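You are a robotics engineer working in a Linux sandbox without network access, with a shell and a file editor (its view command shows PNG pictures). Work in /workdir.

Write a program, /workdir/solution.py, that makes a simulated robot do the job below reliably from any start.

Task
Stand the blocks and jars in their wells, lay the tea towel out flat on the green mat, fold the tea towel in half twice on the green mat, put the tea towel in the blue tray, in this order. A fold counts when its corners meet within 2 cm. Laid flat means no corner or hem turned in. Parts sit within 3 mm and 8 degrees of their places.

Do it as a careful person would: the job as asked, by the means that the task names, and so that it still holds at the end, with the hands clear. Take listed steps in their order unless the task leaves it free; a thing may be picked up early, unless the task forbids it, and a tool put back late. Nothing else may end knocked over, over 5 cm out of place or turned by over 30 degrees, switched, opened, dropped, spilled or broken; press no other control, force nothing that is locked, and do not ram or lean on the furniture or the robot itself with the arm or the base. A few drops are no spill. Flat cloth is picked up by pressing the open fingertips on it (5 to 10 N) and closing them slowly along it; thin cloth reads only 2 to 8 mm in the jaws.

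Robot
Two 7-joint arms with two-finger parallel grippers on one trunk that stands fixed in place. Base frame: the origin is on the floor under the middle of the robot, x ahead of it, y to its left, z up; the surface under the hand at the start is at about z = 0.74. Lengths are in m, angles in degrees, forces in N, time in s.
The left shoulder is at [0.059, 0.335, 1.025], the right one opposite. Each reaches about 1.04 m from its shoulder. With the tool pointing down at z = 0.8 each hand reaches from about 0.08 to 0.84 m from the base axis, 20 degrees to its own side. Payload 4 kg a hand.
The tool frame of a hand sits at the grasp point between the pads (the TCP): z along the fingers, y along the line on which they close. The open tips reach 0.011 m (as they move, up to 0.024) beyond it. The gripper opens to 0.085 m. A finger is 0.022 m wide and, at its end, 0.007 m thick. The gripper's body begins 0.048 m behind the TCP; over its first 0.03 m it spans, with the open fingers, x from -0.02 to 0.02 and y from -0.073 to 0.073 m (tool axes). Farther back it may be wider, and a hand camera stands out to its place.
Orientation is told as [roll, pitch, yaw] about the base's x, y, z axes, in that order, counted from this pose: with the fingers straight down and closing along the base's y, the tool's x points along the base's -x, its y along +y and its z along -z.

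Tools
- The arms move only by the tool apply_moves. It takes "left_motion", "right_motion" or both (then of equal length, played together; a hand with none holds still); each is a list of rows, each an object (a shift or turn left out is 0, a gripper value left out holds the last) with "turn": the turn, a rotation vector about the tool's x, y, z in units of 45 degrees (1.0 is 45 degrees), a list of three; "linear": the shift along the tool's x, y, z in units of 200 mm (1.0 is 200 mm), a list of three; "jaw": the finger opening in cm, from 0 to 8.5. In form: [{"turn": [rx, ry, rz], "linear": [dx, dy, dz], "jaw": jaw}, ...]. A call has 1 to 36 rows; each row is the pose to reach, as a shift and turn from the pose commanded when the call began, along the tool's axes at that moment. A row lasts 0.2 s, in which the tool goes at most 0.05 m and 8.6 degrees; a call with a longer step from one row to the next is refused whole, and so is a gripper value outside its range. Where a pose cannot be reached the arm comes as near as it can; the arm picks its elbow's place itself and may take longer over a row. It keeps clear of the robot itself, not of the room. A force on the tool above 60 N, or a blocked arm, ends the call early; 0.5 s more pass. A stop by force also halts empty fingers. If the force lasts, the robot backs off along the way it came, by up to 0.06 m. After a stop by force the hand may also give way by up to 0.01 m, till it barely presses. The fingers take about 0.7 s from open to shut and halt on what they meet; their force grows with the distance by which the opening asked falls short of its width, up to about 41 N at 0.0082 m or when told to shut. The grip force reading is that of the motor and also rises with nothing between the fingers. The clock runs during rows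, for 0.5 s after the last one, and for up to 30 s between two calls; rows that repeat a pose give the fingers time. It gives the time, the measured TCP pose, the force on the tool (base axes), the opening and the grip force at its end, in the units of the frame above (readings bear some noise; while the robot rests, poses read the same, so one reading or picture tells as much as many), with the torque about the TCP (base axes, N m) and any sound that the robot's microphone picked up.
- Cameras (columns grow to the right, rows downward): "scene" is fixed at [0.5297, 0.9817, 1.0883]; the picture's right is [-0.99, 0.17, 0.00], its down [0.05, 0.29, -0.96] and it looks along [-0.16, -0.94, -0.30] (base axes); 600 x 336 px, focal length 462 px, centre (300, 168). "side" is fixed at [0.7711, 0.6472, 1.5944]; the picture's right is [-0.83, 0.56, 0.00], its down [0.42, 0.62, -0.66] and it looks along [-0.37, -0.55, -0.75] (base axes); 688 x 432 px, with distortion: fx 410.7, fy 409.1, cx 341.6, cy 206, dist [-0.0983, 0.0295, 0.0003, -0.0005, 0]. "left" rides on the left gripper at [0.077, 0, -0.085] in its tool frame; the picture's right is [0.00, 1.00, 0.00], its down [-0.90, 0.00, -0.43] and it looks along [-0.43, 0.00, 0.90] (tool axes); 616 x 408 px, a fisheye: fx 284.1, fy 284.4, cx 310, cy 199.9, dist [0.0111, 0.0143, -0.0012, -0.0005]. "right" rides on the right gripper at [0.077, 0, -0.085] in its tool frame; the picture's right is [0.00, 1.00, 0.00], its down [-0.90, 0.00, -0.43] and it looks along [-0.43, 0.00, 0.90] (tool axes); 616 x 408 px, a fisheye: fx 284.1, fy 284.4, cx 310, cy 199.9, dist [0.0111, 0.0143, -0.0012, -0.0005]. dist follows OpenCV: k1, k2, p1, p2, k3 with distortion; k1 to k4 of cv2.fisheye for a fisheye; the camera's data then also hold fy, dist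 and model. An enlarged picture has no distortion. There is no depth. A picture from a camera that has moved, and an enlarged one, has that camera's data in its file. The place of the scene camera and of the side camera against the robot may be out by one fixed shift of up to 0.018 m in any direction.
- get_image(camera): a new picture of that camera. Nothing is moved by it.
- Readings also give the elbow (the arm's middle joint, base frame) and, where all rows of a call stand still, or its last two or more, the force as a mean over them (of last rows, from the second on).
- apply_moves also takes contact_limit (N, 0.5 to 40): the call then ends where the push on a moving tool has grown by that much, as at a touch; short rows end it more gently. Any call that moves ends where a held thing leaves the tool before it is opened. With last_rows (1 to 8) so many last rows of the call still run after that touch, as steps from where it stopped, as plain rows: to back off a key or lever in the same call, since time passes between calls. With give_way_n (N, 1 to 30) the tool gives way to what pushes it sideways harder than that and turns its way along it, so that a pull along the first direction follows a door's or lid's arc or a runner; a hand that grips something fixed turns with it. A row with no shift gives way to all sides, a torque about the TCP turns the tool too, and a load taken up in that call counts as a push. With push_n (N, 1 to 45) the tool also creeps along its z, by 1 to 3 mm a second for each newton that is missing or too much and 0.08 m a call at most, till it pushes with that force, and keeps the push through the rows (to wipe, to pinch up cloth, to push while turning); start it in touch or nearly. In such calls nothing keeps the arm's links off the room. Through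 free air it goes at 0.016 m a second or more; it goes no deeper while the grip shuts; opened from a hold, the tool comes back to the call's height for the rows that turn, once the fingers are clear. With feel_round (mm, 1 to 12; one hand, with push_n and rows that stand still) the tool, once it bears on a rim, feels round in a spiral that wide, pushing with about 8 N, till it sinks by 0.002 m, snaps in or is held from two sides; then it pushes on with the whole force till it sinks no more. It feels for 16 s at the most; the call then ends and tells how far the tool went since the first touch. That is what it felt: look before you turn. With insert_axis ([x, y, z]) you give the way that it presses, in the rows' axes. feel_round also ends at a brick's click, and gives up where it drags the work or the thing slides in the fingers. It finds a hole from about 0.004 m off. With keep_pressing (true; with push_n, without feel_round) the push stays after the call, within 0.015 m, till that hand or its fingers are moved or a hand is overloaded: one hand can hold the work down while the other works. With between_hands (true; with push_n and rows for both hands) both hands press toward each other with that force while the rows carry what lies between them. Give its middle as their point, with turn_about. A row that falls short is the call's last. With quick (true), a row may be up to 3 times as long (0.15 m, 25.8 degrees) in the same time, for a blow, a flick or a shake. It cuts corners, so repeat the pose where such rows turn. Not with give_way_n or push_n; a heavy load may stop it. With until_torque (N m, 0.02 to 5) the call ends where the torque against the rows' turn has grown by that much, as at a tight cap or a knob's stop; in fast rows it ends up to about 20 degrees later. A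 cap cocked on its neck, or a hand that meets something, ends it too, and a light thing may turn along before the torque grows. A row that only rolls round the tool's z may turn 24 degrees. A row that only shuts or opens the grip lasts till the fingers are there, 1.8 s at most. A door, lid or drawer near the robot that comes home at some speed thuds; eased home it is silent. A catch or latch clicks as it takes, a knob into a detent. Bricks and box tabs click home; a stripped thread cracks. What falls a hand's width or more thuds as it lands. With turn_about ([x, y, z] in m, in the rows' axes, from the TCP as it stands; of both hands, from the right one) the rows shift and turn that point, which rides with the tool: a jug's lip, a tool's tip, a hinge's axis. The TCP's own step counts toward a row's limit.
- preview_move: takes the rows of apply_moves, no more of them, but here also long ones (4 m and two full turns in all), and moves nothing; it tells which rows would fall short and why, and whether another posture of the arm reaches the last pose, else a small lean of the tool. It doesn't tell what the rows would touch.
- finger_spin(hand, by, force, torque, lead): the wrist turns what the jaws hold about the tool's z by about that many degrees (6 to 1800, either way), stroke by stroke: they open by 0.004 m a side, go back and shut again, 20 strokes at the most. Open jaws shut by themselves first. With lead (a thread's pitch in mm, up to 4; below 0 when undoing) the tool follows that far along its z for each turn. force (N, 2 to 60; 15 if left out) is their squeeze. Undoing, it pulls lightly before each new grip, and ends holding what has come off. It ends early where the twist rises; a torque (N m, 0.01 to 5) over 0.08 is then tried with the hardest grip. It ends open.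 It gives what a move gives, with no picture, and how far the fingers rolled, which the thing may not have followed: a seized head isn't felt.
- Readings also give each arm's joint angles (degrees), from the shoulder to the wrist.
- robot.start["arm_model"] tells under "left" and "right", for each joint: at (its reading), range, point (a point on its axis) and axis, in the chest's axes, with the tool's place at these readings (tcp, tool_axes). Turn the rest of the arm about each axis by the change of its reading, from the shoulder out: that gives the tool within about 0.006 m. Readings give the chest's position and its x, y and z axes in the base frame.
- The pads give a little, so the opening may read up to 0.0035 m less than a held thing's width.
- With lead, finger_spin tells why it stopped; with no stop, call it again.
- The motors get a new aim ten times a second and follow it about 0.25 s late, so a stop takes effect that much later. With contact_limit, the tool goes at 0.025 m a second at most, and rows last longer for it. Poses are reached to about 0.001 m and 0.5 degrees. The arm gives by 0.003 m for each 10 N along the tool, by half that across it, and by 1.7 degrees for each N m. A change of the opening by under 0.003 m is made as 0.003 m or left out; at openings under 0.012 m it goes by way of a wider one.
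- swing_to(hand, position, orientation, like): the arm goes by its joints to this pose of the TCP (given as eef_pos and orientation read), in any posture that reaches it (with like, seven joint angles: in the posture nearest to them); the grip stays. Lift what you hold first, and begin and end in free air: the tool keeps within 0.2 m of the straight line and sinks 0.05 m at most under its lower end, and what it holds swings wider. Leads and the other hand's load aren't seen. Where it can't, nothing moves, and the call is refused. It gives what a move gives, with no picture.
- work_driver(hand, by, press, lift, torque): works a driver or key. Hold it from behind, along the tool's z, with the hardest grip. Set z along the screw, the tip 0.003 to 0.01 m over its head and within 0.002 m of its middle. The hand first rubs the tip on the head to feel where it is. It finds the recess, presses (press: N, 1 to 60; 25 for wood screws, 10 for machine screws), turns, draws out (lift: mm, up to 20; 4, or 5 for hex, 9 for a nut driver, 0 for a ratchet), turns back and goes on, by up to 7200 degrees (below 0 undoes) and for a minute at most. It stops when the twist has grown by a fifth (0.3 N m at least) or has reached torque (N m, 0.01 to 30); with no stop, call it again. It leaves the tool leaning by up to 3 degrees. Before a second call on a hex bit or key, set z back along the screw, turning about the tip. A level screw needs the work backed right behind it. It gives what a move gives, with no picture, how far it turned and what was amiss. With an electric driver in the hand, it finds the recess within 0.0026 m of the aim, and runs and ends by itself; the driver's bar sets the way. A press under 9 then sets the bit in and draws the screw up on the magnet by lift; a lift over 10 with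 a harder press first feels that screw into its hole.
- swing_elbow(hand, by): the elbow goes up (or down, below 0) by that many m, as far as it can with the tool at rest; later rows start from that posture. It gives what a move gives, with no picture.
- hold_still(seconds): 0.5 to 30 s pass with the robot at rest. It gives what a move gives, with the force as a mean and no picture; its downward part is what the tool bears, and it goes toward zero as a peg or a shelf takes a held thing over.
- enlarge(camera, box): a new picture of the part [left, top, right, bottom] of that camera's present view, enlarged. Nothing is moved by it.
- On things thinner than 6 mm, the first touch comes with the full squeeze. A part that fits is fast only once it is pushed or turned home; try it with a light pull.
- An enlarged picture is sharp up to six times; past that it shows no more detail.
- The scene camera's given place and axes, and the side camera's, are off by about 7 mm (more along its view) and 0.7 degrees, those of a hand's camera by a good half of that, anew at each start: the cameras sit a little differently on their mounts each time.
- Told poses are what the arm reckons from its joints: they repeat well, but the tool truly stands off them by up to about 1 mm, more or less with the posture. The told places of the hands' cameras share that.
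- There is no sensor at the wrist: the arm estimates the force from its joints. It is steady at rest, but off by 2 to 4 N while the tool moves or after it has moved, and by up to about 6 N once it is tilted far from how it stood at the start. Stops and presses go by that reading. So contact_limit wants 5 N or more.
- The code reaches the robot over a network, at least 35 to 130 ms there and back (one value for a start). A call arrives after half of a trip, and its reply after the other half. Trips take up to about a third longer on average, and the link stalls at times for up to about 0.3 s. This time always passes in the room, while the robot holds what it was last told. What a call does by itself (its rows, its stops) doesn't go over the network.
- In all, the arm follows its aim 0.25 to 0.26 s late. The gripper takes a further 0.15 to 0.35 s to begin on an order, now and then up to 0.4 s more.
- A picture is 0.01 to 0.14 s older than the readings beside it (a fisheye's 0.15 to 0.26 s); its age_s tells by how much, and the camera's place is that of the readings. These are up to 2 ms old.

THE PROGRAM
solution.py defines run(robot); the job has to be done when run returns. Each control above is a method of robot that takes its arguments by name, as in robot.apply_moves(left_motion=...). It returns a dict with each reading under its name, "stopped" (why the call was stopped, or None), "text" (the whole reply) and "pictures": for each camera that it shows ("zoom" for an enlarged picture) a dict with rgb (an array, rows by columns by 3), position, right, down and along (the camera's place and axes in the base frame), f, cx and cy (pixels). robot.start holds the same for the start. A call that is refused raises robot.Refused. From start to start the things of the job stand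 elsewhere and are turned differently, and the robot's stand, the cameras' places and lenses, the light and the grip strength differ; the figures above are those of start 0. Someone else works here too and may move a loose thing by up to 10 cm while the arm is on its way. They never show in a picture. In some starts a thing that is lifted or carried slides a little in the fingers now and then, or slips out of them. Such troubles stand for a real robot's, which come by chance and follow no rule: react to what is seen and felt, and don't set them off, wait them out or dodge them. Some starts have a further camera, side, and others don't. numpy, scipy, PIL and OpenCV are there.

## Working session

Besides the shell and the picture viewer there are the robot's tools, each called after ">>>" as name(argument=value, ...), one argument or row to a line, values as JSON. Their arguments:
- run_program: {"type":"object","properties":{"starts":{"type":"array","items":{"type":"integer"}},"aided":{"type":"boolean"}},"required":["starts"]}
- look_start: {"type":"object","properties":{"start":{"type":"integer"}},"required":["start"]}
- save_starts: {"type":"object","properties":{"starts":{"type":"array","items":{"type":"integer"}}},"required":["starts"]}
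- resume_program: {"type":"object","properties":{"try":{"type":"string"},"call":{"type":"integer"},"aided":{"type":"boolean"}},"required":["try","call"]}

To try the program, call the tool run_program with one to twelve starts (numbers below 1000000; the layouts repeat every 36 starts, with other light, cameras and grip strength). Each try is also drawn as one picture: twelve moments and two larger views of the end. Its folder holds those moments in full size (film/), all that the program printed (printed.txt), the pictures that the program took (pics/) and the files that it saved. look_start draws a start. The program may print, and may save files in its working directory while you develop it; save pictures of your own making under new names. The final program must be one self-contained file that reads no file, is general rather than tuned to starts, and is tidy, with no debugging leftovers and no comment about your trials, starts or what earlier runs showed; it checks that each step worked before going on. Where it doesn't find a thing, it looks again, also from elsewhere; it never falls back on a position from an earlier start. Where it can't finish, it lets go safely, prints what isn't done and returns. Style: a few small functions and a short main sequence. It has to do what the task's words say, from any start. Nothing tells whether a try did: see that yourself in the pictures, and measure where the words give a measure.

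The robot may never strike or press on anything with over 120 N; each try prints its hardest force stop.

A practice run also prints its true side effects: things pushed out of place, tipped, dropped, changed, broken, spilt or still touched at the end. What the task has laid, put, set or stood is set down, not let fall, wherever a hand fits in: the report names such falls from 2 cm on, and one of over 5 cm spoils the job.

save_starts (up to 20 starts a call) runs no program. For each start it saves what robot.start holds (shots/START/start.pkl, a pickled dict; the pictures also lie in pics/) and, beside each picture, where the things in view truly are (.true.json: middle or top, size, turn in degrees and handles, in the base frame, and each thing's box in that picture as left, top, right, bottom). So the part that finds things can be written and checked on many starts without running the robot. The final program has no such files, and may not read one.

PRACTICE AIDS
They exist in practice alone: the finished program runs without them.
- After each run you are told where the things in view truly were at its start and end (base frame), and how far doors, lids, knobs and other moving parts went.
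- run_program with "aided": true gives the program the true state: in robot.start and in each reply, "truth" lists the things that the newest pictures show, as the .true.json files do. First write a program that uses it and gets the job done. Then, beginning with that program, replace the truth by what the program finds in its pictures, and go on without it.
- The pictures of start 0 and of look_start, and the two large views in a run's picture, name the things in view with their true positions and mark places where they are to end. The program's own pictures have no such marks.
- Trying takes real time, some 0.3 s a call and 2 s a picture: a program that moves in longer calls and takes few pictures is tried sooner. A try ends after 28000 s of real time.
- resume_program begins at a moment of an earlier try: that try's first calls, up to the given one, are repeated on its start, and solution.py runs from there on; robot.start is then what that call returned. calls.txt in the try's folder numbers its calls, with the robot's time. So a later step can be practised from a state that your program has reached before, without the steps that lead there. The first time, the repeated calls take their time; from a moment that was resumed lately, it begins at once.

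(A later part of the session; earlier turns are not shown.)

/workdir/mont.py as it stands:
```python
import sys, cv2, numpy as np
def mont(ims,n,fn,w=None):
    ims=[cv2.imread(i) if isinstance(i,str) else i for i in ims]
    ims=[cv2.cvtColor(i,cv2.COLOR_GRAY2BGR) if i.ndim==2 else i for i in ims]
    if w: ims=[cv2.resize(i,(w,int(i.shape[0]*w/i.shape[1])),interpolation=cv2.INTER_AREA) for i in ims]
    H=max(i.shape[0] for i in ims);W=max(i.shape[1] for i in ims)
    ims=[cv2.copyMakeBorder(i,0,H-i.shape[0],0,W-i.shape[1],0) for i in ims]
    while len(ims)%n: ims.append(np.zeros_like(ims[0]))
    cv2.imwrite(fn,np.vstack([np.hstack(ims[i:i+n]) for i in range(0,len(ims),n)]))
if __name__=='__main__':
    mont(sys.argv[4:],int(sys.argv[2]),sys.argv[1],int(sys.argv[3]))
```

```bash
cd /workdir; for s in 36 39 46 49 74 81 94 97; do echo "--- $s"; grep -v "^#" runs/021_start$s/log.txt | grep -v "^CAL\|^taut" | cut -c1-170; tail -1 runs/021_start$s/calls.txt | cut -c1-60; done
```

```text
--- 36
{'inset': 0.017, 'width': 0.05, 'land': 0.0, 'steps': 7}
SEE 30 area 0.24 tips [1.01, 0.24, 0.55, 0.05, -0.38, 0.68] motifs 5 hems [] 
TOWEL [[566 -49 741] [603 98 741] [464 170 741] [493 39 741]] 0.24 0.817 | 01 151 23 134 12 156 30 114
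SEE 42 area 0.33 tips [-0.83, 0.09, 0.65] motifs 4 hems [] cut
TOWEL [[486 -140 1002] [478 33 741] [436 120 741] [463 -152 789]] 0.23 1.029 | 01 313 23 277 12 96 30 214
SEE 58 area 0.71 tips [-1.14, -0.96, -0.81, -0.11, 1.08, 1.15, -0.2, -0.38, -0.62, -1.5] motifs 8 hems [] cut
TOWEL [[378 -138 743] [450 247 746] [429 324 749] [600 -85 742]] 0.63 0.768 | 01 391 23 443 12 79 30 228
TROUBLE the towel's next corner does not show
== mishap
SEE 67 area 0.65 tips [0.06, 1.09, 1.15, 0.18] motifs 9 hems [] 
TOWEL [[380 -150 748] [450 247 746] [429 324 749] [600 -85 742]] 0.63 0.768 | 01 403 23 443 12 79 30 229
== lay
SEE 87 area 0.96 tips [1.15, 1.14, 0.87, 1.15] motifs 15 hems [(9, 451), (14, 432)] 
TOWEL [[383 -157 741] [398 294 743] [691 283 741] [696 -148 742]] 0.96 0.756 | 01 451 23 431 12 293 30 313
== slide
SEE 101 area 1.00 tips [1.15, 1.15, 1.15, 1.15] motifs 15 hems [(7, 457), (11, 439)] 
TOWEL [[345 -160 741] [345 297 743] [655 289 741] [661 -151 741]] 1.0 0.756 | 01 457 23 440 12 310 30 316
== slide
SEE 115 area 1.01 tips [1.15, 1.15, 1.15, 1.15] motifs 15 hems [(7, 454), (11, 441)] 
TOWEL [[304 -158 741] [307 298 743] [618 289 741] [621 -152 741]] 0.99 0.756 | 01 456 23 441 12 311 30 317
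== lay
SEE 135 area 1.01 tips [1.15, 1.15, 1.15, 1.15] motifs 15 hems [(10, 454), (8, 447)] 
TOWEL [[343 -148 741] [341 308 741] [651 302 741] [656 -144 742]] 0.99 0.753 | 01 456 23 446 12 310 30 313
== slide
SEE 149 area 1.01 tips [1.15, 1.15, 1.15, 1.15] motifs 15 hems [(8, 452), (4, 451)] 
TOWEL [[376 -152 741] [379 303 741] [692 301 741] [692 -151 742]] 1.0 0.75 | 01 455 23 452 12 313 30 316
== slide
Traceback (most recent call last):
  File "solution.py", line 1692, in run
    t=w.flatten(); log('== FLAT'); w.fold_across(t); t=w.survey(); log('== FOLD1'); w.fold_again(t); w.survey(); log('== FOLD2'); w.into_tray()
  File "solution.py", line 1525, in flatten
    raise Trouble("the towel does not lie flat")
<run_path>.Trouble: the towel does not lie flat

157 333.5 s apply_moves
--- 39
{'inset': 0.029, 'width': 0.05, 'land': 0.012, 'steps': 7}
SEE 30 area 0.26 tips [1.01, 0.6, 0.05, -0.91, -0.11] motifs 4 hems [] 
TOWEL [[467 -78 741] [512 65 741] [387 152 741] [380 -1 743]] 0.26 0.813 | 01 149 23 153 12 152 30 116
SEE 42 area 0.31 tips [-0.62, 0.08, 1.03] motifs 2 hems [] cut
TOWEL [[468 -138 1001] [474 83 752] [459 131 741] [458 -143 821]] 0.22 1.03 | 01 332 23 285 12 51 30 180
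SEE 58 area 0.58 tips [0.0, -1.16, 0.0, -0.65, 0.0, -0.52, -0.1, 0.13, 1.15, 1.15, -0.83, -0.19, -0.22] motifs 8 hems [] cut
TOWEL [[278 -182 748] [448 143 743] [250 328 741] [453 -34 744]] 0.51 0.764 | 01 366 23 415 12 270 30 229
== pull
SEE 77 area 0.45 tips [0.45, -0.19, 1.07, 0.31] motifs 6 hems [] 
TOWEL [[587 -138 741] [609 289 743] [297 253 741] [497 110 741]] 0.46 0.766 | 01 427 23 245 12 314 30 263
SEE 89 area 0.27 tips [0.0, -1.04, -0.31, 0.96, 0.77, -0.11] motifs 3 hems [] cut
TOWEL [[496 122 741] [459 269 999] [484 245 760] [495 226 781]] 0.24 1.031 | 01 299 23 30 12 241 30 111
SEE 105 area 0.50 tips [-0.39, -0.84, 0.0, 0.05, -0.64, 0.03, -1.43, 1.15, 0.37] motifs 4 hems [] 
TOWEL [[341 -108 741] [271 250 741] [498 212 741] [304 22 768]] 0.47 0.768 | 01 364 23 272 12 230 30 137
TROUBLE the towel's next corner does not show
== mishap
SEE 113 area 0.49 tips [-0.48, -0.09, -0.7, -0.57, -0.07, 1.15, 0.71] motifs 5 hems [] 
TOWEL [[341 -108 741] [273 256 750] [498 212 741] [304 22 767]] 0.47 0.773 | 01 370 23 272 12 229 30 137
SEE 125 area 0.31 tips [-0.43, 0.07, 0.45, -0.64] motifs 4 hems [] 
TOWEL [[356 2 742] [425 317 758] [464 273 999] [468 68 741]] 0.22 1.03 | 01 322 23 329 12 248 30 130
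SEE 141 area 0.58 tips [-1.44, 0.0, 0.07, 0.0, 0.03, 1.14, 0.14] motifs 8 hems [] 
TOWEL [[233 -147 741] [488 203 741] [270 285 742] [361 -107 753]] 0.55 0.773 | 01 433 23 402 12 232 30 134
TROUBLE the towel's next corner does not show
== mishap
SEE 149 area 0.56 tips [0.0, -0.84, -1.42, 0.23, -0.32, 1.13, -0.04] motifs 7 hems [] 
TOWEL [[233 -147 741] [488 203 741] [269 298 741] [361 -107 753]] 0.55 0.773 | 01 433 23 415 12 238 30 134
SEE 161 area 0.36 tips [0.0, 0.88, 1.02, 0.0] motifs 4 hems [] 
TOWEL [[522 72 746] [459 268 1000] [491 341 766] [424 60 763]] 0.29 1.03 | 01 326 23 288 12 247 30 100
SEE 178 area 0.54 tips [-0.45, 0.06, -0.03, 0.05, 1.15, 0.58] motifs 6 hems [] 
TOWEL [[470 -36 749] [262 317 741] [360 198 741] [277 -146 768]] 0.51 0.772 | 01 409 23 354 12 154 30 222
== pull
SEE 197 area 0.97 tips [1.15, 1.15, 0.77, 1.15] motifs 15 hems [(3, 450), (21, 437)] 
TOWEL [[605 -146 743] [587 293 741] [285 281 742] [302 -168 741]] 0.96 0.755 | 01 439 23 449 12 302 30 303
== slide
SEE 211 area 0.99 tips [1.15, 1.15, 1.06, 1.13] motifs 15 hems [(3, 453), (14, 437)] 
TOWEL [[576 -151 744] [578 286 743] [263 290 741] [264 -164 741]] 0.97 0.752 | 01 437 23 454 12 315 30 312
== slide
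SEE 225 area 0.99 tips [1.15, 1.15, 1.02, 1.14] motifs 15 hems [(3, 456), (14, 438)] 
TOWEL [[552 -151 744] [555 287 743] [240 295 741] [240 -162 741]] 0.99 0.752 | 01 438 23 457 12 315 30 312
== lay
Traceback (most recent call last):
  File "solution.py", line 1692, in run
    t=w.flatten(); log('== FLAT'); w.fold_across(t); t=w.survey(); log('== FOLD1'); w.fold_again(t); w.survey(); log('== FOLD2'); w.into_tray()
  File "solution.py", line 1525, in flatten
    raise Trouble("the towel does not lie flat")
<run_path>.Trouble: the towel does not lie flat

240 503.0 s apply_moves
--- 46
{'inset': 0.017, 'width': 0.05, 'land': 0.0, 'steps': 7}
SEE 30 area 0.26 tips [0.53, -0.18, -0.22, 1.02] motifs 5 hems [] 
TOWEL [[584 -1 741] [591 135 742] [438 196 741] [463 69 741]] 0.25 0.818 | 01 136 23 129 12 164 30 139
SEE 42 area 0.31 tips [-0.26, 0.0, 0.4, 0.0, -0.41, -0.19] motifs 2 hems [] cut
TOWEL [[496 -135 1003] [502 -16 742] [415 177 751] [454 -156 766]] 0.19 1.03 | 01 286 23 335 12 211 30 241
SEE 58 area 0.61 tips [-0.25, -1.4, -1.13, 0.42, 1.15, 0.92, -0.53, -0.81, -0.06, -0.2] motifs 7 hems [] cut
TOWEL [[429 -173 741] [618 127 743] [387 324 744] [605 -30 741]] 0.55 0.766 | 01 354 23 415 12 303 30 226
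== pull
SEE 76 area 0.90 tips [1.15, 1.13, 0.3, -0.7] motifs 14 hems [] 
TOWEL [[739 -180 741] [745 271 743] [503 234 741] [453 -154 752]] 0.89 0.768 | 01 451 23 391 12 244 30 287
SEE 88 area 0.35 tips [-0.35, -1.45, 0.0, 1.0, -0.56] motifs 4 hems [] cut
TOWEL [[466 -128 751] [594 143 744] [472 0 741] [476 -131 998]] 0.27 1.029 | 01 299 23 288 12 187 30 247
SEE 104 area 0.52 tips [0.29, 1.15, 1.15, 0.01, -0.21] motifs 6 hems [] cut
TOWEL [[552 -51 748] [763 247 745] [601 226 743] [745 -160 746]] 0.51 0.772 | 01 365 23 411 12 163 30 221
== pull
SEE 122 area 0.99 tips [0.75, 1.15, 1.1, 1.1] motifs 15 hems [(4, 451), (12, 450)] 
TOWEL [[705 -160 743] [679 288 743] [371 271 742] [398 -175 748]] 0.98 0.75 | 01 448 23 446 12 308 30 307
== slide
SEE 136 area 1.00 tips [0.95, 1.15, 1.09, 1.13] motifs 15 hems [(2, 454), (12, 449)] 
TOWEL [[666 -160 743] [667 290 743] [356 294 742] [359 -158 748]] 1.0 0.75 | 01 450 23 452 12 311 30 307
== slide
SEE 150 area 1.00 tips [1.15, 1.15, 1.09, 1.14] motifs 15 hems [(1, 457), (12, 451)] 
TOWEL [[664 -159 743] [665 291 743] [355 297 742] [358 -157 749]] 1.0 0.75 | 01 450 23 454 12 310 30 306
== lay
SEE 170 area 1.00 tips [0.96, 1.15, 1.12, 1.15] motifs 15 hems [(3, 452), (10, 450)] 
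TOWEL [[711 -161 743] [683 289 743] [375 272 744] [401 -175 748]] 0.99 0.75 | 01 450 23 447 12 308 30 310
== slide
SEE 184 area 1.01 tips [1.06, -1.25, 1.15, 1.11, 1.15] motifs 15 hems [(1, 455), (10, 451)] 
TOWEL [[668 -161 743] [667 291 743] [355 295 742] [359 -158 749]] 1.0 0.75 | 01 452 23 453 12 312 30 309
== slide
Traceback (most recent call last):
  File "solution.py", line 1692, in run
    t=w.flatten(); log('== FLAT'); w.fold_across(t); t=w.survey(); log('== FOLD1'); w.fold_again(t); w.survey(); log('== FOLD2'); w.into_tray()
  File "solution.py", line 1525, in flatten
    raise Trouble("the towel does not lie flat")
<run_path>.Trouble: the towel does not lie flat

192 423.7 s apply_moves
--- 49
{'inset': 0.029, 'width': 0.05, 'land': 0.012, 'steps': 7}
SEE 30 area 0.26 tips [1.0, 0.97, -0.06, -0.86, -0.03, 0.42] motifs 4 hems [] 
TOWEL [[498 27 741] [531 187 741] [402 264 741] [405 152 741]] 0.26 0.811 | 01 163 23 112 12 150 30 155
SEE 41 area 0.39 tips [0.5, -0.59, -0.47, 0.0] motifs 4 hems [] cut
TOWEL [[548 90 741] [506 346 741] [465 323 970] [469 217 741]] 0.26 1.03 | 01 259 23 252 12 233 30 149
SEE 57 area 0.60 tips [-1.15, 1.15, -0.53, -0.38, 1.02, 0.0] motifs 6 hems [] cut
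TOWEL [[704 -134 761] [465 222 741] [673 328 745] [589 -25 750]] 0.58 0.775 | 01 429 23 362 12 233 30 158
TROUBLE the towel's next corner does not show
== mishap
SEE 65 area 0.60 tips [-1.24, 1.15, -0.24, -0.85, 1.04] motifs 8 hems [] 
TOWEL [[704 -135 761] [465 222 741] [677 349 749] [589 -25 750]] 0.59 0.775 | 01 430 23 384 12 247 30 159
SEE 77 area 0.29 tips [-1.11, 0.92, -0.04, -0.21] motifs 4 hems [] cut
TOWEL [[403 129 746] [460 320 998] [431 358 768] [433 168 743]] 0.24 1.03 | 01 321 23 191 12 234 30 49
SEE 93 area 0.48 tips [0.05, 1.15, 0.0, 0.11, 0.18] motifs 6 hems [] cut
TOWEL [[547 -24 748] [690 350 741] [562 252 741] [682 -85 749]] 0.47 0.767 | 01 400 23 357 12 161 30 148
== pull
SEE 112 area 1.00 tips [1.11, -0.87, 1.15, 1.07] motifs 16 hems [] 
TOWEL [[335 -136 743] [310 311 741] [620 326 741] [636 -114 741]] 0.99 0.754 | 01 447 23 440 12 310 30 301
== lay
SEE 133 area 0.97 tips [1.05, 1.15, 0.63, 0.88] motifs 15 hems [(9, 453), (9, 443)] 
TOWEL [[405 -137 744] [382 316 741] [690 326 741] [699 -120 741]] 0.97 0.754 | 01 453 23 446 12 308 30 294
== slide
SEE 147 area 1.01 tips [1.15, 1.15, 1.15, 1.15] motifs 15 hems [(8, 454), (3, 452)] 
TOWEL [[347 -107 742] [347 349 741] [665 344 741] [656 -109 741]] 1.0 0.748 | 01 456 23 453 12 318 30 309
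== slide
SEE 161 area 1.01 tips [1.15, 1.15, 1.15, 1.15] motifs 15 hems [(6, 451), (3, 454)] 
TOWEL [[381 -105 743] [377 346 741] [695 346 741] [694 -109 741]] 1.0 0.748 | 01 451 23 455 12 318 30 313
== slide
SEE 175 area 1.01 tips [1.15, 1.15, 1.15, 1.15] motifs 15 hems [(5, 453), (2, 454)] 
TOWEL [[348 -112 743] [345 343 741] [663 344 741] [662 -110 741]] 1.0 0.746 | 01 455 23 454 12 318 30 314
== None
== FLAT
fold1 aims [0.6475, 0.1159] [0.3578, 0.1161]
SEE 194 area 0.52 tips [0.5, 1.15, 1.15, 0.5] motifs 9 hems [] 
TOWEL [[341 169 741] [342 174 743] [660 171 744] [658 166 743]] 0.5 0.755 | 01 5 23 5 12 318 30 317
== FOLD1
fold2 aims [0.4998, 0.1577] [0.4958, -0.0388] [[0.5834, -0.0507], [0.3999, -0.0486], [0.4969, -0.047], [0.5877, 0.0287], [0.4105, 0.0303], [0.4946, 0.03], [0.5007, 0.1148
SEE 213 area 0.27 tips [-0.25, 0.08, 1.15, 0.5] motifs 3 hems [] 
TOWEL [[527 185 742] [513 190 741] [528 192 746] [530 186 746]] 0.26 0.765 | 01 14 23 6 12 15 30 5
== FOLD2
TRAY [0.4357, -0.2898] (212.73489379882812, 282.7080993652344) 2.6026
SEE 217 area 0.27 tips [-0.48, 0.1, 1.15, 0.5] motifs 3 hems [] 
TOWEL [[527 185 742] [513 190 741] [528 192 746] [530 186 746]] 0.26 0.765 | 01 14 23 6 12 15 30 5
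TOWEL tray pinch [[522 180 742] [508 186 741] [506 189 744] [522 177 749]] 0.22 0.768
TOWEL tray laid [[468 -195 745] [412 -196 745] [486 -178 750] [505 -193 746]] 0.21 0.773
TOWEL end [[477 -194 745] [425 -196 745] [504 -180 751] [520 -193 747]] 0.24 0.771
239 517.7 s get_image
--- 74
{'inset': 0.017, 'width': 0.04, 'land': 0.0, 'steps': 7}
SEE 30 area 0.24 tips [0.12, 0.58, -0.52, -0.07, -0.12, 0.36, 0.0] motifs 3 hems [] 
TOWEL [[577 -88 741] [580 77 741] [445 108 741] [500 -67 741]] 0.23 0.813 | 01 165 23 183 12 138 30 79
== pull
SEE 46 area 0.35 tips [0.28, -0.49, -0.73, 0.23, 0.12, -0.29, 0.0] motifs 7 hems [] 
TOWEL [[478 -90 741] [533 234 741] [573 198 752] [526 3 750]] 0.34 0.788 | 01 328 23 200 12 54 30 105
== pull
SEE 63 area 0.43 tips [0.05, 0.0, -0.81, 0.56] motifs 7 hems [] 
TOWEL [[608 -123 741] [488 -11 741] [508 150 742] [472 -160 747]] 0.41 0.788 | 01 164 23 312 12 162 30 141
== pull
SEE 80 area 0.24 tips [-0.05, 0.03, 1.0, 0.11, 0.67, -0.08, 0.0] motifs 5 hems [] 
TOWEL [[626 -108 741] [504 -119 742] [517 5 749] [501 -173 741]] 0.22 0.797 | 01 122 23 178 12 124 30 140
SEE 92 area 0.29 tips [0.0, -0.11, 0.5] motifs 4 hems [] cut
TOWEL [[548 59 741] [494 229 931] [499 240 1015] [483 39 747]] 0.21 1.034 | 01 260 23 335 12 84 30 68
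SEE 108 area 0.35 tips [-0.06, 0.0, 0.0, -0.19, 0.18, 0.56, 0.51] motifs 6 hems [] cut
TOWEL [[472 -136 746] [466 145 744] [430 210 745] [527 -161 743]] 0.33 0.78 | 01 281 23 383 12 74 30 60
TROUBLE the towel's next corner does not show
== mishap
SEE 116 area 0.35 tips [-1.17, -1.38, 0.27, 0.53, 0.56, 0.81] motifs 6 hems [] 
TOWEL [[473 -135 746] [472 144 746] [430 224 750] [527 -161 743]] 0.33 0.781 | 01 279 23 397 12 90 30 60
SEE 128 area 0.29 tips [-0.44, 0.08, 1.0, 0.05] motifs 2 hems [] cut
TOWEL [[474 -161 1005] [480 -89 745] [491 45 748] [463 -220 778]] 0.21 1.03 | 01 269 23 268 12 134 30 234
SEE 144 area 0.64 tips [-1.0, -0.12, -0.46, -0.94, 0.28, 1.15, -0.14, -0.27, -0.74, -1.36, 0.0] motifs 9 hems [] cut
TOWEL [[397 -152 745] [512 157 743] [438 259 755] [620 -136 743]] 0.54 0.768 | 01 329 23 435 12 126 30 223
TROUBLE the towel's next corner does not show
== mishap
SEE 153 area 0.58 tips [-0.23, -0.3, 0.39, 1.15] motifs 10 hems [] 
TOWEL [[401 -153 745] [512 157 743] [438 259 755] [620 -136 743]] 0.55 0.769 | 01 329 23 435 12 126 30 219
SEE 165 area 0.44 tips [-0.25, 1.15, -0.08, -0.96, -0.71, 0.0, -0.55] motifs 8 hems [] cut
TOWEL [[411 -213 770] [411 100 746] [493 24 745] [488 -187 1003]] 0.32 1.028 | 01 313 23 333 12 111 30 246
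SEE 181 area 0.67 tips [-1.36, 0.0, -1.16, 0.04, 0.0, 0.03, 0.83, 1.15, 1.1, -0.83, -0.2, -0.24, -0.06] motifs 11 hems [] cut
TOWEL [[608 -77 741] [413 284 741] [660 103 750] [416 -227 742]] 0.58 0.766 | 01 410 23 410 12 306 30 243
== pull
SEE 199 area 0.98 tips [1.12, 1.0, 1.03, 1.15] motifs 15 hems [(10, 446), (9, 440)] 
TOWEL [[461 -191 750] [431 253 741] [742 268 743] [762 -172 746]] 0.97 0.753 | 01 445 23 440 12 311 30 301
== slide
Traceback (most recent call last):
  File "solution.py", line 1692, in run
    t=w.flatten(); log('== FLAT'); w.fold_across(t); t=w.survey(); log('== FOLD1'); w.fold_again(t); w.survey(); log('== FOLD2'); w.into_tray()
  File "solution.py", line 1525, in flatten
    raise Trouble("the towel does not lie flat")
<run_path>.Trouble: the towel does not lie flat

207 461.7 s apply_moves
--- 81
{'inset': 0.029, 'width': 0.04, 'land': 0.012, 'steps': 7}
SEE 30 area 0.28 tips [1.0, 0.01, -0.46, 0.81, 0.02, -0.43, -0.41, 0.13] motifs 6 hems [] 
TOWEL [[452 -8 741] [509 159 741] [403 249 741] [387 127 743]] 0.27 0.808 | 01 176 23 123 12 139 30 149
SEE 41 area 0.28 tips [-0.09, 0.0, 0.0] motifs 3 hems [] cut
TOWEL [[464 9 743] [531 387 746] [464 350 1018] [453 268 741]] 0.22 1.03 | 01 383 23 289 12 282 30 259
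SEE 57 area 0.53 tips [-0.87, 1.15, 1.15, -0.55, -0.35] motifs 8 hems [] cut
TOWEL [[716 -88 744] [493 255 745] [711 383 752] [506 94 741]] 0.55 0.77 | 01 409 23 354 12 252 30 277
== pull
SEE 76 area 0.92 tips [0.7, 1.15, 0.98, -0.6] motifs 15 hems [(44, 423), (17, 443)] 
TOWEL [[525 -64 750] [527 376 741] [247 336 749] [229 -47 741]] 0.9 0.765 | 01 440 23 383 12 282 30 296
== lay
SEE 97 area 0.99 tips [1.15, 1.15, 1.15, 1.15] motifs 15 hems [(3, 450), (10, 449)] 
TOWEL [[608 -75 745] [605 374 741] [298 380 741] [301 -71 741]] 0.97 0.748 | 01 449 23 451 12 307 30 307
== slide
SEE 111 area 1.01 tips [1.15, 1.15, 1.15, 1.15] motifs 15 hems [(1, 455), (9, 448)] 
TOWEL [[590 -73 745] [589 374 741] [275 381 741] [276 -74 741]] 1.0 0.747 | 01 447 23 455 12 314 30 314
== slide
SEE 125 area 1.01 tips [1.15, 1.15, 1.15, 1.15] motifs 15 hems [(1, 455), (8, 448)] 
TOWEL [[567 -72 745] [566 376 741] [251 381 741] [253 -74 741]] 1.0 0.747 | 01 448 23 455 12 315 30 314
== lay
SEE 146 area 0.99 tips [0.83, 1.15, 1.15, 1.15] motifs 15 hems [(5, 452), (7, 449)] 
TOWEL [[532 -71 745] [534 376 741] [223 380 748] [228 -69 741]] 0.98 0.749 | 01 447 23 449 12 311 30 304
== slide
SEE 160 area 1.01 tips [0.59, 1.15, 1.15, 1.15] motifs 15 hems [(3, 455), (7, 448)] 
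TOWEL [[519 -75 745] [524 372 741] [208 379 746] [207 -77 741]] 1.0 0.748 | 01 447 23 456 12 316 30 312
== slide
Traceback (most recent call last):
  File "solution.py", line 1692, in run
    t=w.flatten(); log('== FLAT'); w.fold_across(t); t=w.survey(); log('== FOLD1'); w.fold_again(t); w.survey(); log('== FOLD2'); w.into_tray()
  File "solution.py", line 1525, in flatten
    raise Trouble("the towel does not lie flat")
<run_path>.Trouble: the towel does not lie flat

168 362.6 s apply_moves
--- 94
{'inset': 0.017, 'width': 0.04, 'land': 0.0, 'steps': 7}
SEE 30 area 0.25 tips [0.26, -0.38, -0.17, 0.5, -0.46, -0.07, 0.14] motifs 2 hems [] 
TOWEL [[652 -9 741] [728 104 742] [623 228 741] [599 97 741]] 0.24 0.814 | 01 136 23 133 12 162 30 118
== pull
SEE 46 area 0.28 tips [-0.0, 0.01, 0.35, -0.05, 0.66] motifs 4 hems [] 
TOWEL [[516 -126 745] [600 245 741] [615 190 754] [485 -10 747]] 0.27 0.793 | 01 380 23 238 12 58 30 120
== pull
SEE 63 area 0.27 tips [0.3, 0.6, 1.01, 0.06] motifs 2 hems [] 
TOWEL [[646 -177 741] [595 -35 741] [622 138 743] [599 -153 741]] 0.26 0.792 | 01 150 23 291 12 175 30 52
SEE 75 area 0.26 tips [0.2, -1.03, 0.0, -0.03, 0.5] motifs 3 hems [] 
TOWEL [[569 194 989] [448 83 749] [592 23 741] [459 231 741]] 0.19 1.029 | 01 290 23 246 12 156 30 273
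SEE 91 area 0.44 tips [-0.99, 0.0, -1.28, -1.32, -0.19, -1.08, -0.88, 0.56, 0.54, -0.24] motifs 10 hems [] 
TOWEL [[494 160 754] [603 -49 741] [512 -167 741] [631 102 741]] 0.39 0.777 | 01 236 23 294 12 149 30 149
TROUBLE the towel's next corner does not show
== mishap
SEE 99 area 0.41 tips [0.42, 0.62, -0.06, 0.7, 0.46] motifs 6 hems [] 
TOWEL [[484 133 765] [603 -49 741] [514 -168 741] [631 102 741]] 0.39 0.774 | 01 218 23 294 12 148 30 152
== pull
SEE 116 area 0.31 tips [0.08, 0.1, -0.0, 0.91] motifs 6 hems [] 
TOWEL [[500 171 741] [562 -201 745] [708 -178 762] [518 20 743]] 0.31 0.798 | 01 377 23 275 12 148 30 152
SEE 128 area 0.34 tips [0.04, -0.0, -0.4, -0.51] motifs 5 hems [] cut
TOWEL [[580 -86 749] [450 204 773] [538 224 1003] [529 15 748]] 0.28 1.029 | 01 318 23 329 12 247 30 113
SEE 144 area 0.59 tips [-0.9, 0.0, 0.01, -0.77, -0.64, -0.05, 1.14, 1.15, -0.51] motifs 9 hems [] 
TOWEL [[460 -235 749] [676 135 745] [471 261 742] [657 -54 741]] 0.53 0.767 | 01 428 23 365 12 240 30 267
== pull
SEE 162 area 0.43 tips [-0.86, 0.46, 0.48, 0.01] motifs 5 hems [] 
TOWEL [[537 -195 748] [651 -13 741] [782 234 741] [782 -192 741]] 0.43 0.766 | 01 214 23 426 12 279 30 245
== pull
SEE 178 area 0.34 tips [-0.21, 0.03, 0.86, -0.62] motifs 3 hems [] 
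TOWEL [[622 -152 756] [496 182 741] [641 209 757] [535 -52 755]] 0.31 0.791 | 01 357 23 281 12 148 30 132
SEE 190 area 0.30 tips [-0.75, -0.43, -0.0, -0.49, 0.0, -0.37] motifs 3 hems [] cut
TOWEL [[645 91 749] [507 -168 797] [546 -179 1023] [503 4 741]] 0.22 1.038 | 01 297 23 338 12 229 30 166
SEE 206 area 0.45 tips [-1.5, -1.05, -0.26, -0.47, 1.15, 1.05, -1.48] motifs 5 hems [] 
TOWEL [[482 263 750] [612 -89 741] [476 -215 755] [647 111 750]] 0.43 0.769 | 01 375 23 368 12 185 30 224
== pull
Traceback (most recent call last):
  File "solution.py", line 1692, in run
    t=w.flatten(); log('== FLAT'); w.fold_across(t); t=w.survey(); log('== FOLD1'); w.fold_again(t); w.survey(); log('== FOLD2'); w.into_tray()
  File "solution.py", line 1525, in flatten
    raise Trouble("the towel does not lie flat")
<run_path>.Trouble: the towel does not lie flat

218 489.4 s apply_moves
--- 97
{'inset': 0.029, 'width': 0.04, 'land': 0.012, 'steps': 7}
SEE 30 area 0.25 tips [1.0, -0.15, 0.61, 0.02, 0.23, -0.17, 0.84] motifs 6 hems [] 
TOWEL [[580 -59 741] [588 97 742] [431 138 741] [478 -1 744]] 0.25 0.819 | 01 156 23 146 12 162 30 117
SEE 42 area 0.42 tips [-0.33, 1.15, -0.24] motifs 4 hems [] cut
TOWEL [[492 -141 772] [570 116 743] [488 -38 741] [490 -132 1022]] 0.29 1.037 | 01 270 23 296 12 174 30 250
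SEE 58 area 0.55 tips [0.0, 1.14, 1.15, 1.0, -0.35, -0.76] motifs 8 hems [] cut
TOWEL [[490 -72 743] [698 318 741] [560 198 746] [722 -133 753]] 0.55 0.769 | 01 442 23 368 12 182 30 240
== pull
SEE 77 area 0.90 tips [1.15, 1.15, 1.13, 0.35] motifs 15 hems [(47, 414), (10, 441)] 
TOWEL [[591 -186 741] [644 254 743] [331 291 741] [363 -102 743]] 0.9 0.764 | 01 443 23 394 12 315 30 242
== lay
SEE 98 area 0.97 tips [1.15, 1.13, 1.14] motifs 15 hems [(30, 432), (12, 446)] 
TOWEL [[716 -149 742] [698 298 742] [391 288 741] [440 -117 743]] 0.96 0.753 | 01 447 23 407 12 307 30 277
== slide
SEE 112 area 0.99 tips [0.47, 1.15, 1.15, 1.15] motifs 15 hems [(27, 429), (11, 452)] 
TOWEL [[743 -157 741] [743 296 742] [429 295 741] [459 -110 741]] 0.99 0.751 | 01 453 23 406 12 314 30 287
== slide
SEE 126 area 0.99 tips [0.35, 1.15, 1.15, 1.15] motifs 15 hems [(27, 422), (10, 453)] 
TOWEL [[744 -157 741] [743 297 742] [429 295 741] [459 -110 741]] 0.99 0.751 | 01 454 23 406 12 314 30 288
== lay
SEE 147 area 0.99 tips [1.15, 1.15, 1.15, 1.15] motifs 15 hems [(6, 448), (10, 449)] 
TOWEL [[706 -155 741] [705 296 742] [395 300 741] [393 -148 741]] 0.98 0.748 | 01 451 23 448 12 310 30 313
== slide
SEE 161 area 1.00 tips [1.15, 1.15, 1.15, 1.15] motifs 15 hems [(2, 454), (7, 449)] 
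TOWEL [[663 -159 741] [663 293 742] [348 298 741] [346 -157 741]] 1.0 0.747 | 01 452 23 455 12 315 30 317
== slide
Traceback (most recent call last):
  File "solution.py", line 1692, in run
    t=w.flatten(); log('== FLAT'); w.fold_across(t); t=w.survey(); log('== FOLD1'); w.fold_again(t); w.survey(); log('== FOLD2'); w.into_tray()
  File "solution.py", line 1525, in flatten
    raise Trouble("the towel does not lie flat")
<run_path>.Trouble: the towel does not lie flat

169 348.5 s apply_moves
```

```bash
cd /workdir; cat rows.py; python3 rows.py 021 10 200 36 39 46 49 74 81 94 97
```

```text
import sys,glob,cv2,numpy as np
from mont import mont
run=sys.argv[1]; n=int(sys.argv[2]); w=int(sys.argv[3]); starts=sys.argv[4:]
ims=[]
for s in starts:
    fs=sorted(glob.glob(f'runs/{run}_start{s}/t*.jpg'))
    fs=fs[1:1+n] if len(fs)>n else fs
    row=[cv2.imread(f) for f in fs]
    for i,f in zip(row,fs): cv2.putText(i,f'{s}:{f[-7:-4]}',(5,40),0,1.3,(0,255,255),3)
    ims+=row+[np.zeros_like(row[0])]*(n-len(row))
mont(ims,n,'v/m.png',w)
```

View /workdir/v/m.png

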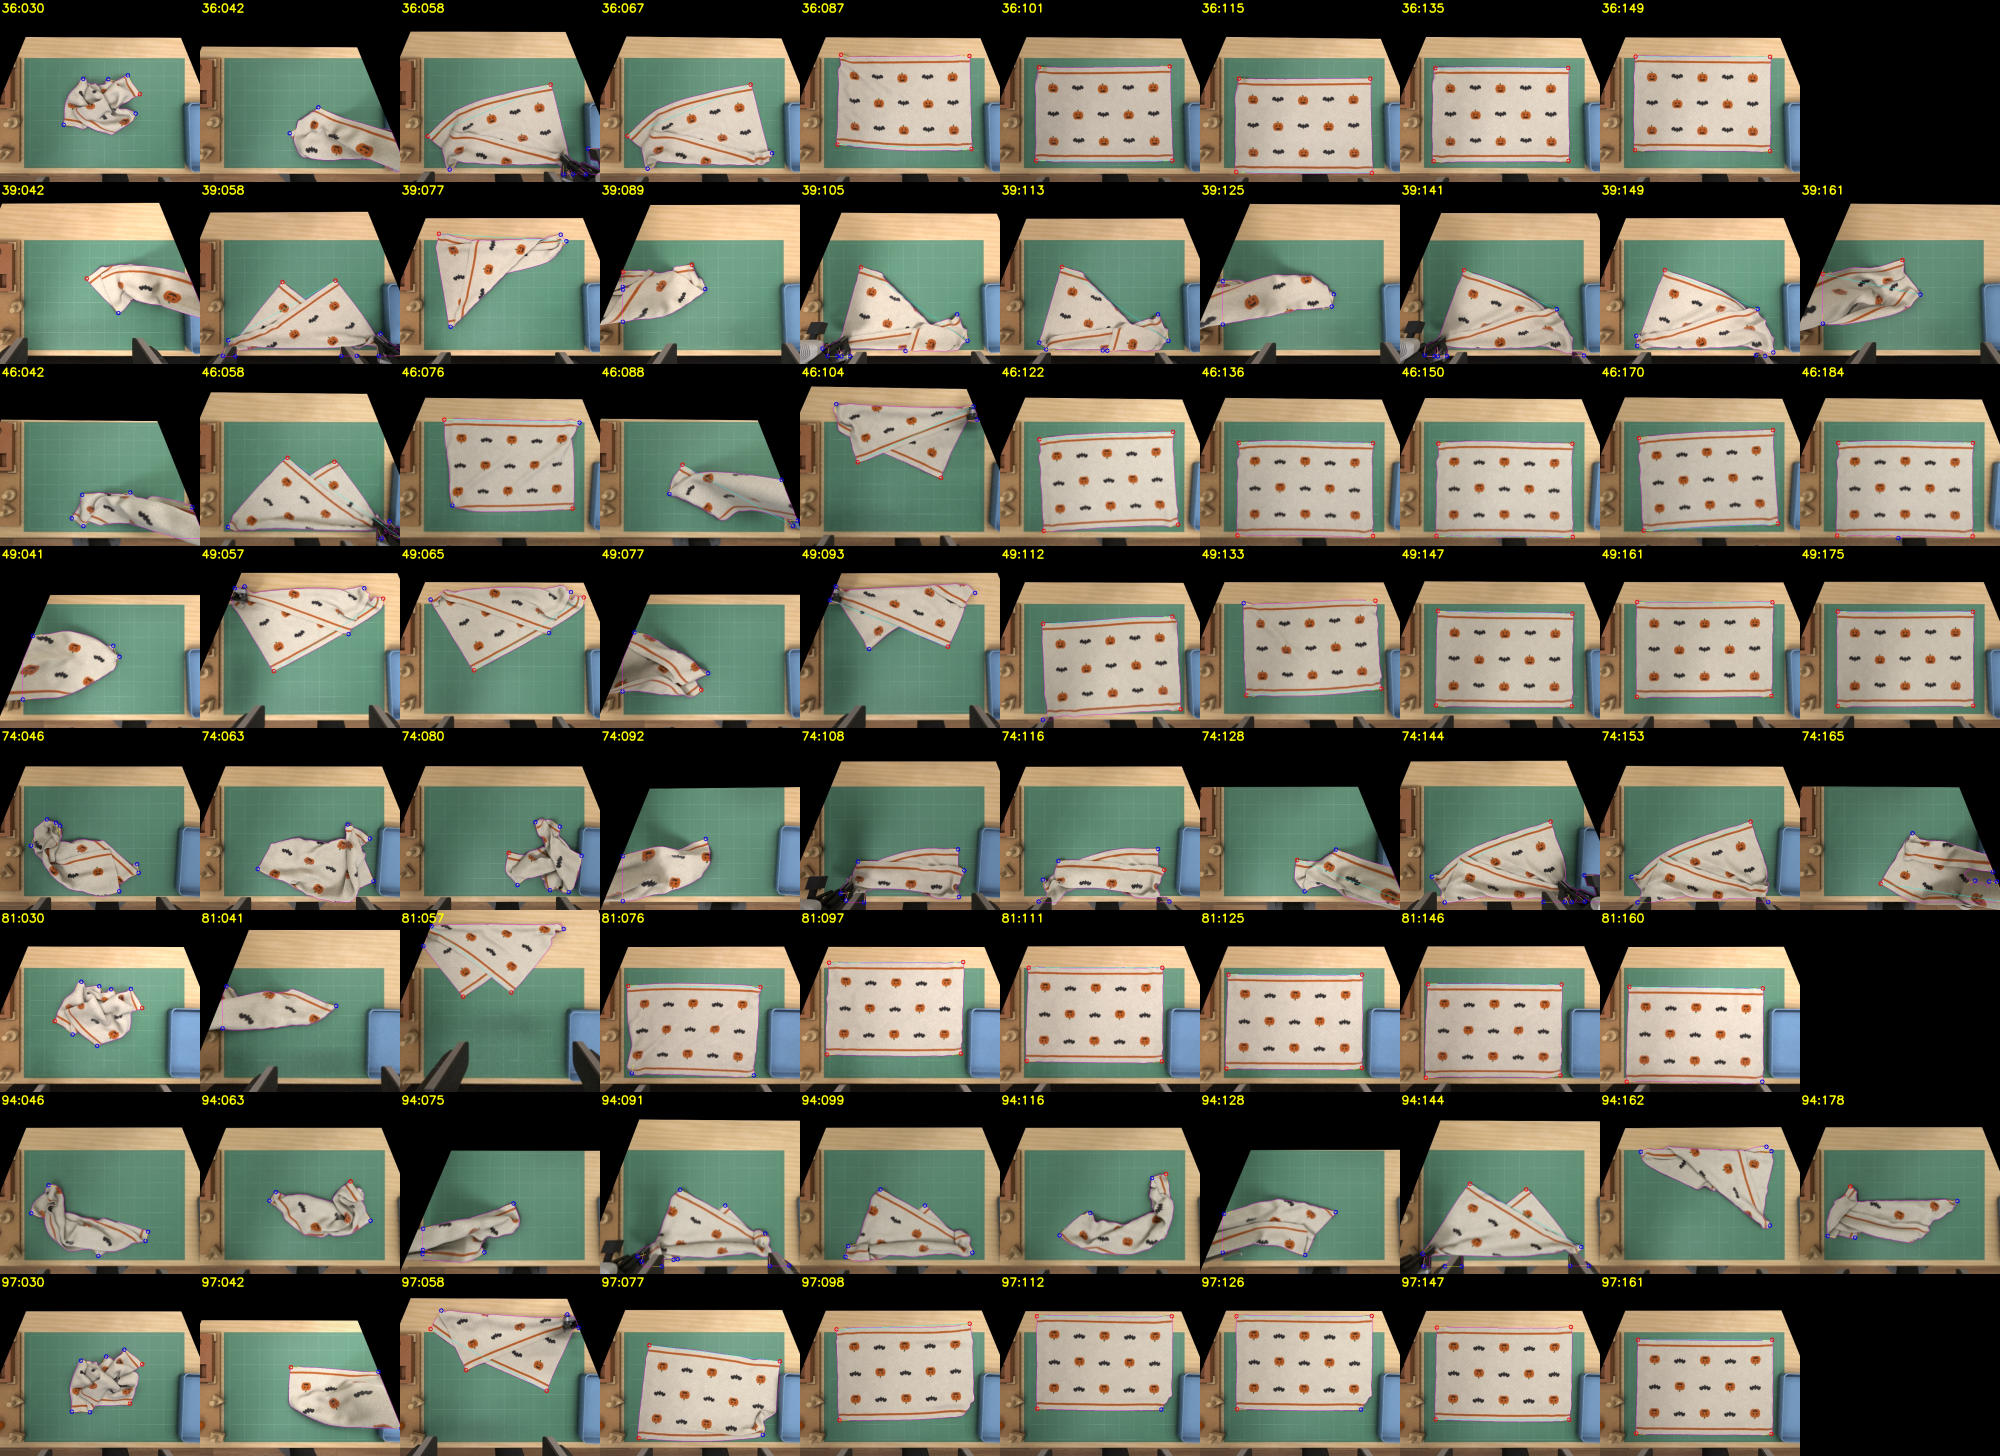

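```bash
cd /workdir; ls runs/021_start49 | grep -v "^t[0-9]"; grep -h "^taut" runs/021_start*/log.txt | awk '{printf "%s ", $2}'; echo; grep -l "moved\|not where" runs/*/printed.txt; grep -h "" runs/0[12]*/printed.txt | sort | uniq -c | sort -rn | head -20; ls runs/025_start49/pics | tail -12; grep "mv" runs/025_start49/log.txt | sed 's/ e\[[^]]*\]//g' | cut -c1-230 | tail -12
```

```text
calls.txt
film
film.png
log.txt
pics
printed.txt
solution.py
0.3943 0.3615 0.3712 0.4798 0.3486 0.3826 0.4054 0.4797 0.3528 0.3739 0.4777 0.3626 0.4366 0.3704 0.3717 0.4017 0.4443 0.3704 0.3589 0.3437 0.3843 0.4788 0.3669 0.4712 0.3377 0.3614 0.3693 0.3715 0.4784 0.3624 0.4731 0.3771 0.4121 0.3368 0.3671 0.3625 
runs/020_start1/printed.txt
runs/020_start21/printed.txt
runs/021_start12/printed.txt
      7 Trying again: the towel's next corner does not show.
      3 Trying again: the square block is not in the fingers.
      3 Trying again: the round block is not in the fingers.
      2 Trying again: the three-sided block has moved.
      2 Trying again: the arm did not arrive (fell short).
      2 Trying again: a part is not where it was seen.
      1 Trying again: the square block does not go into its well.
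      1 Trying again: the six-sided block is not in the fingers.
      1 Trying again: the oblong block is not in the fingers.
      1 Trying again: the arm did not arrive (stopped in row 8 (left hand): the held thing left the tool; the commanded pose is now the measured one).
      1 Traceback (most recent call last):
      1 <run_path>.Trouble: the arm did not arrive (fell short)
      1   File "solution.py", line 248, in run
      1   File "solution.py", line 190, in go
      1   File "<frozen runpy>", line 88, in _run_code
      1   File "<frozen runpy>", line 203, in _run_module_as_main
      1     ~~~~^^^^^^^^^^^^^^^^^^^^^^^^^^^^^^^^^^^^^^^^^^^^^
      1     raise Trouble(f"the arm did not arrive ({stopped})")
275_scene.json
275_scene.png
276_zoom.json
276_zoom.png
280_scene.json
280_scene.png
282_scene.json
282_scene.png
289_zoom.json
289_zoom.png
290_scene.json
290_scene.png
# 11 mv 2s 479.4 r [0.5148 -0.0214 0.8112] [-0.2 0.0 137.1] F[0.2 2.3 0.0] w0.0848 g0  
# 12 mv 2s 480.4 l [0.5101 0.1727 0.7623] [0.1 0.0 -132.9] F[-0.5 -0.2 2.2] w0.0848 g0 | r [0.5162 -0.0212 0.7615] [0.0 -0.1 137.1] F[-0.6 0.6 0.2] w0.0848 g0  
# 13 mv 3s 481.6 l [0.5093 0.1728 0.7509] [0.0 0.0 -132.9] F[-0.3 -0.7 3.8] w0.0848 g1 | r [0.5155 -0.0216 0.7519] [-0.1 -0.1 137.1] F[-0.4 0.4 0.6] w0.0852 g0  
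# 15 mv 16s 484.5 l [0.5112 0.1518 0.764] [0.0 0.1 -132.5] F[-1.6 2.2 10.2] w0.0064 g13 | r [0.5159 0.0012 0.7641] [-0.4 0.2 137.2] F[1.2 0.8 8.1] w0.0064 g29  
# 19 mv 13s 486.9 l [0.5105 0.1508 0.9298] [0.1 0.1 -132.6] F[1.4 0.1 1.6] w0.0064 g13 | r [0.5153 0.0009 0.9284] [0.4 -0.1 137.2] F[-0.7 2.2 -0.9] w0.0064 g30  
# 22 mv 18s 490.7 l [0.3423 -0.2182 0.9537] [-0.2 -0.3 -132.0] F[0.0 -1.7 0.2] w0.0064 g13 | r [0.3492 -0.3682 0.9534] [1.0 -1.6 137.9] F[0.0 2.6 -1.5] w0.0064 g30  
# 24 mv 25s 497.0 l [0.4869 -0.2113 0.7732] [0.0 -0.2 -132.0] F[1.3 -1.2 2.4] w0.0064 g13 | r [0.4936 -0.3612 0.7736] [0.3 0.0 137.9] F[-0.4 0.3 0.3] w0.0064 g30  
# 26 mv 8s 498.9 l [0.4863 -0.1893 0.774] [0.0 0.2 -132.1] F[-1.2 -1.3 2.6] w0.0448 g0 | r [0.4945 -0.3835 0.7734] [0.2 0.0 138.0] F[1.0 0.7 -1.5] w0.0452 g0  
# 28 mv 4s 500.3 l [0.4857 -0.1887 0.8545] [0.0 0.2 -132.1] F[0.0 -0.3 2.1] w0.0448 g0 | r [0.4944 -0.3835 0.8539] [0.1 0.1 138.0] F[-0.4 0.9 -2.1] w0.0452 g0  
# 29 mv 1s 501.3 r [0.4946 -0.3839 0.8999] [0.2 0.0 138.0] F[0.1 -0.2 -1.1] w0.0452 g0  
# 31 mv 1s 505.1 l [0.4862 -0.1893 0.8995] [0.0 0.2 -132.1] F[-1.7 -0.2 2.3] w0.0448 g0  
# 33 mv 1s 509.6 l [0.4358 -0.2264 0.9546] [0.5 -1.2 -90.1] F[-0.4 -2.1 2.4] w0.0848 g0  
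```

```bash
cd /workdir; P=runs/025_start49/pics; ls $P | grep zoom.png | tail -7; python3 mont.py v/m.png 5 380 $(ls $P/*zoom.png | tail -5)
```

```text
259_zoom.png
261_zoom.png
269_zoom.png
272_zoom.png
273_zoom.png
276_zoom.png
289_zoom.png
```

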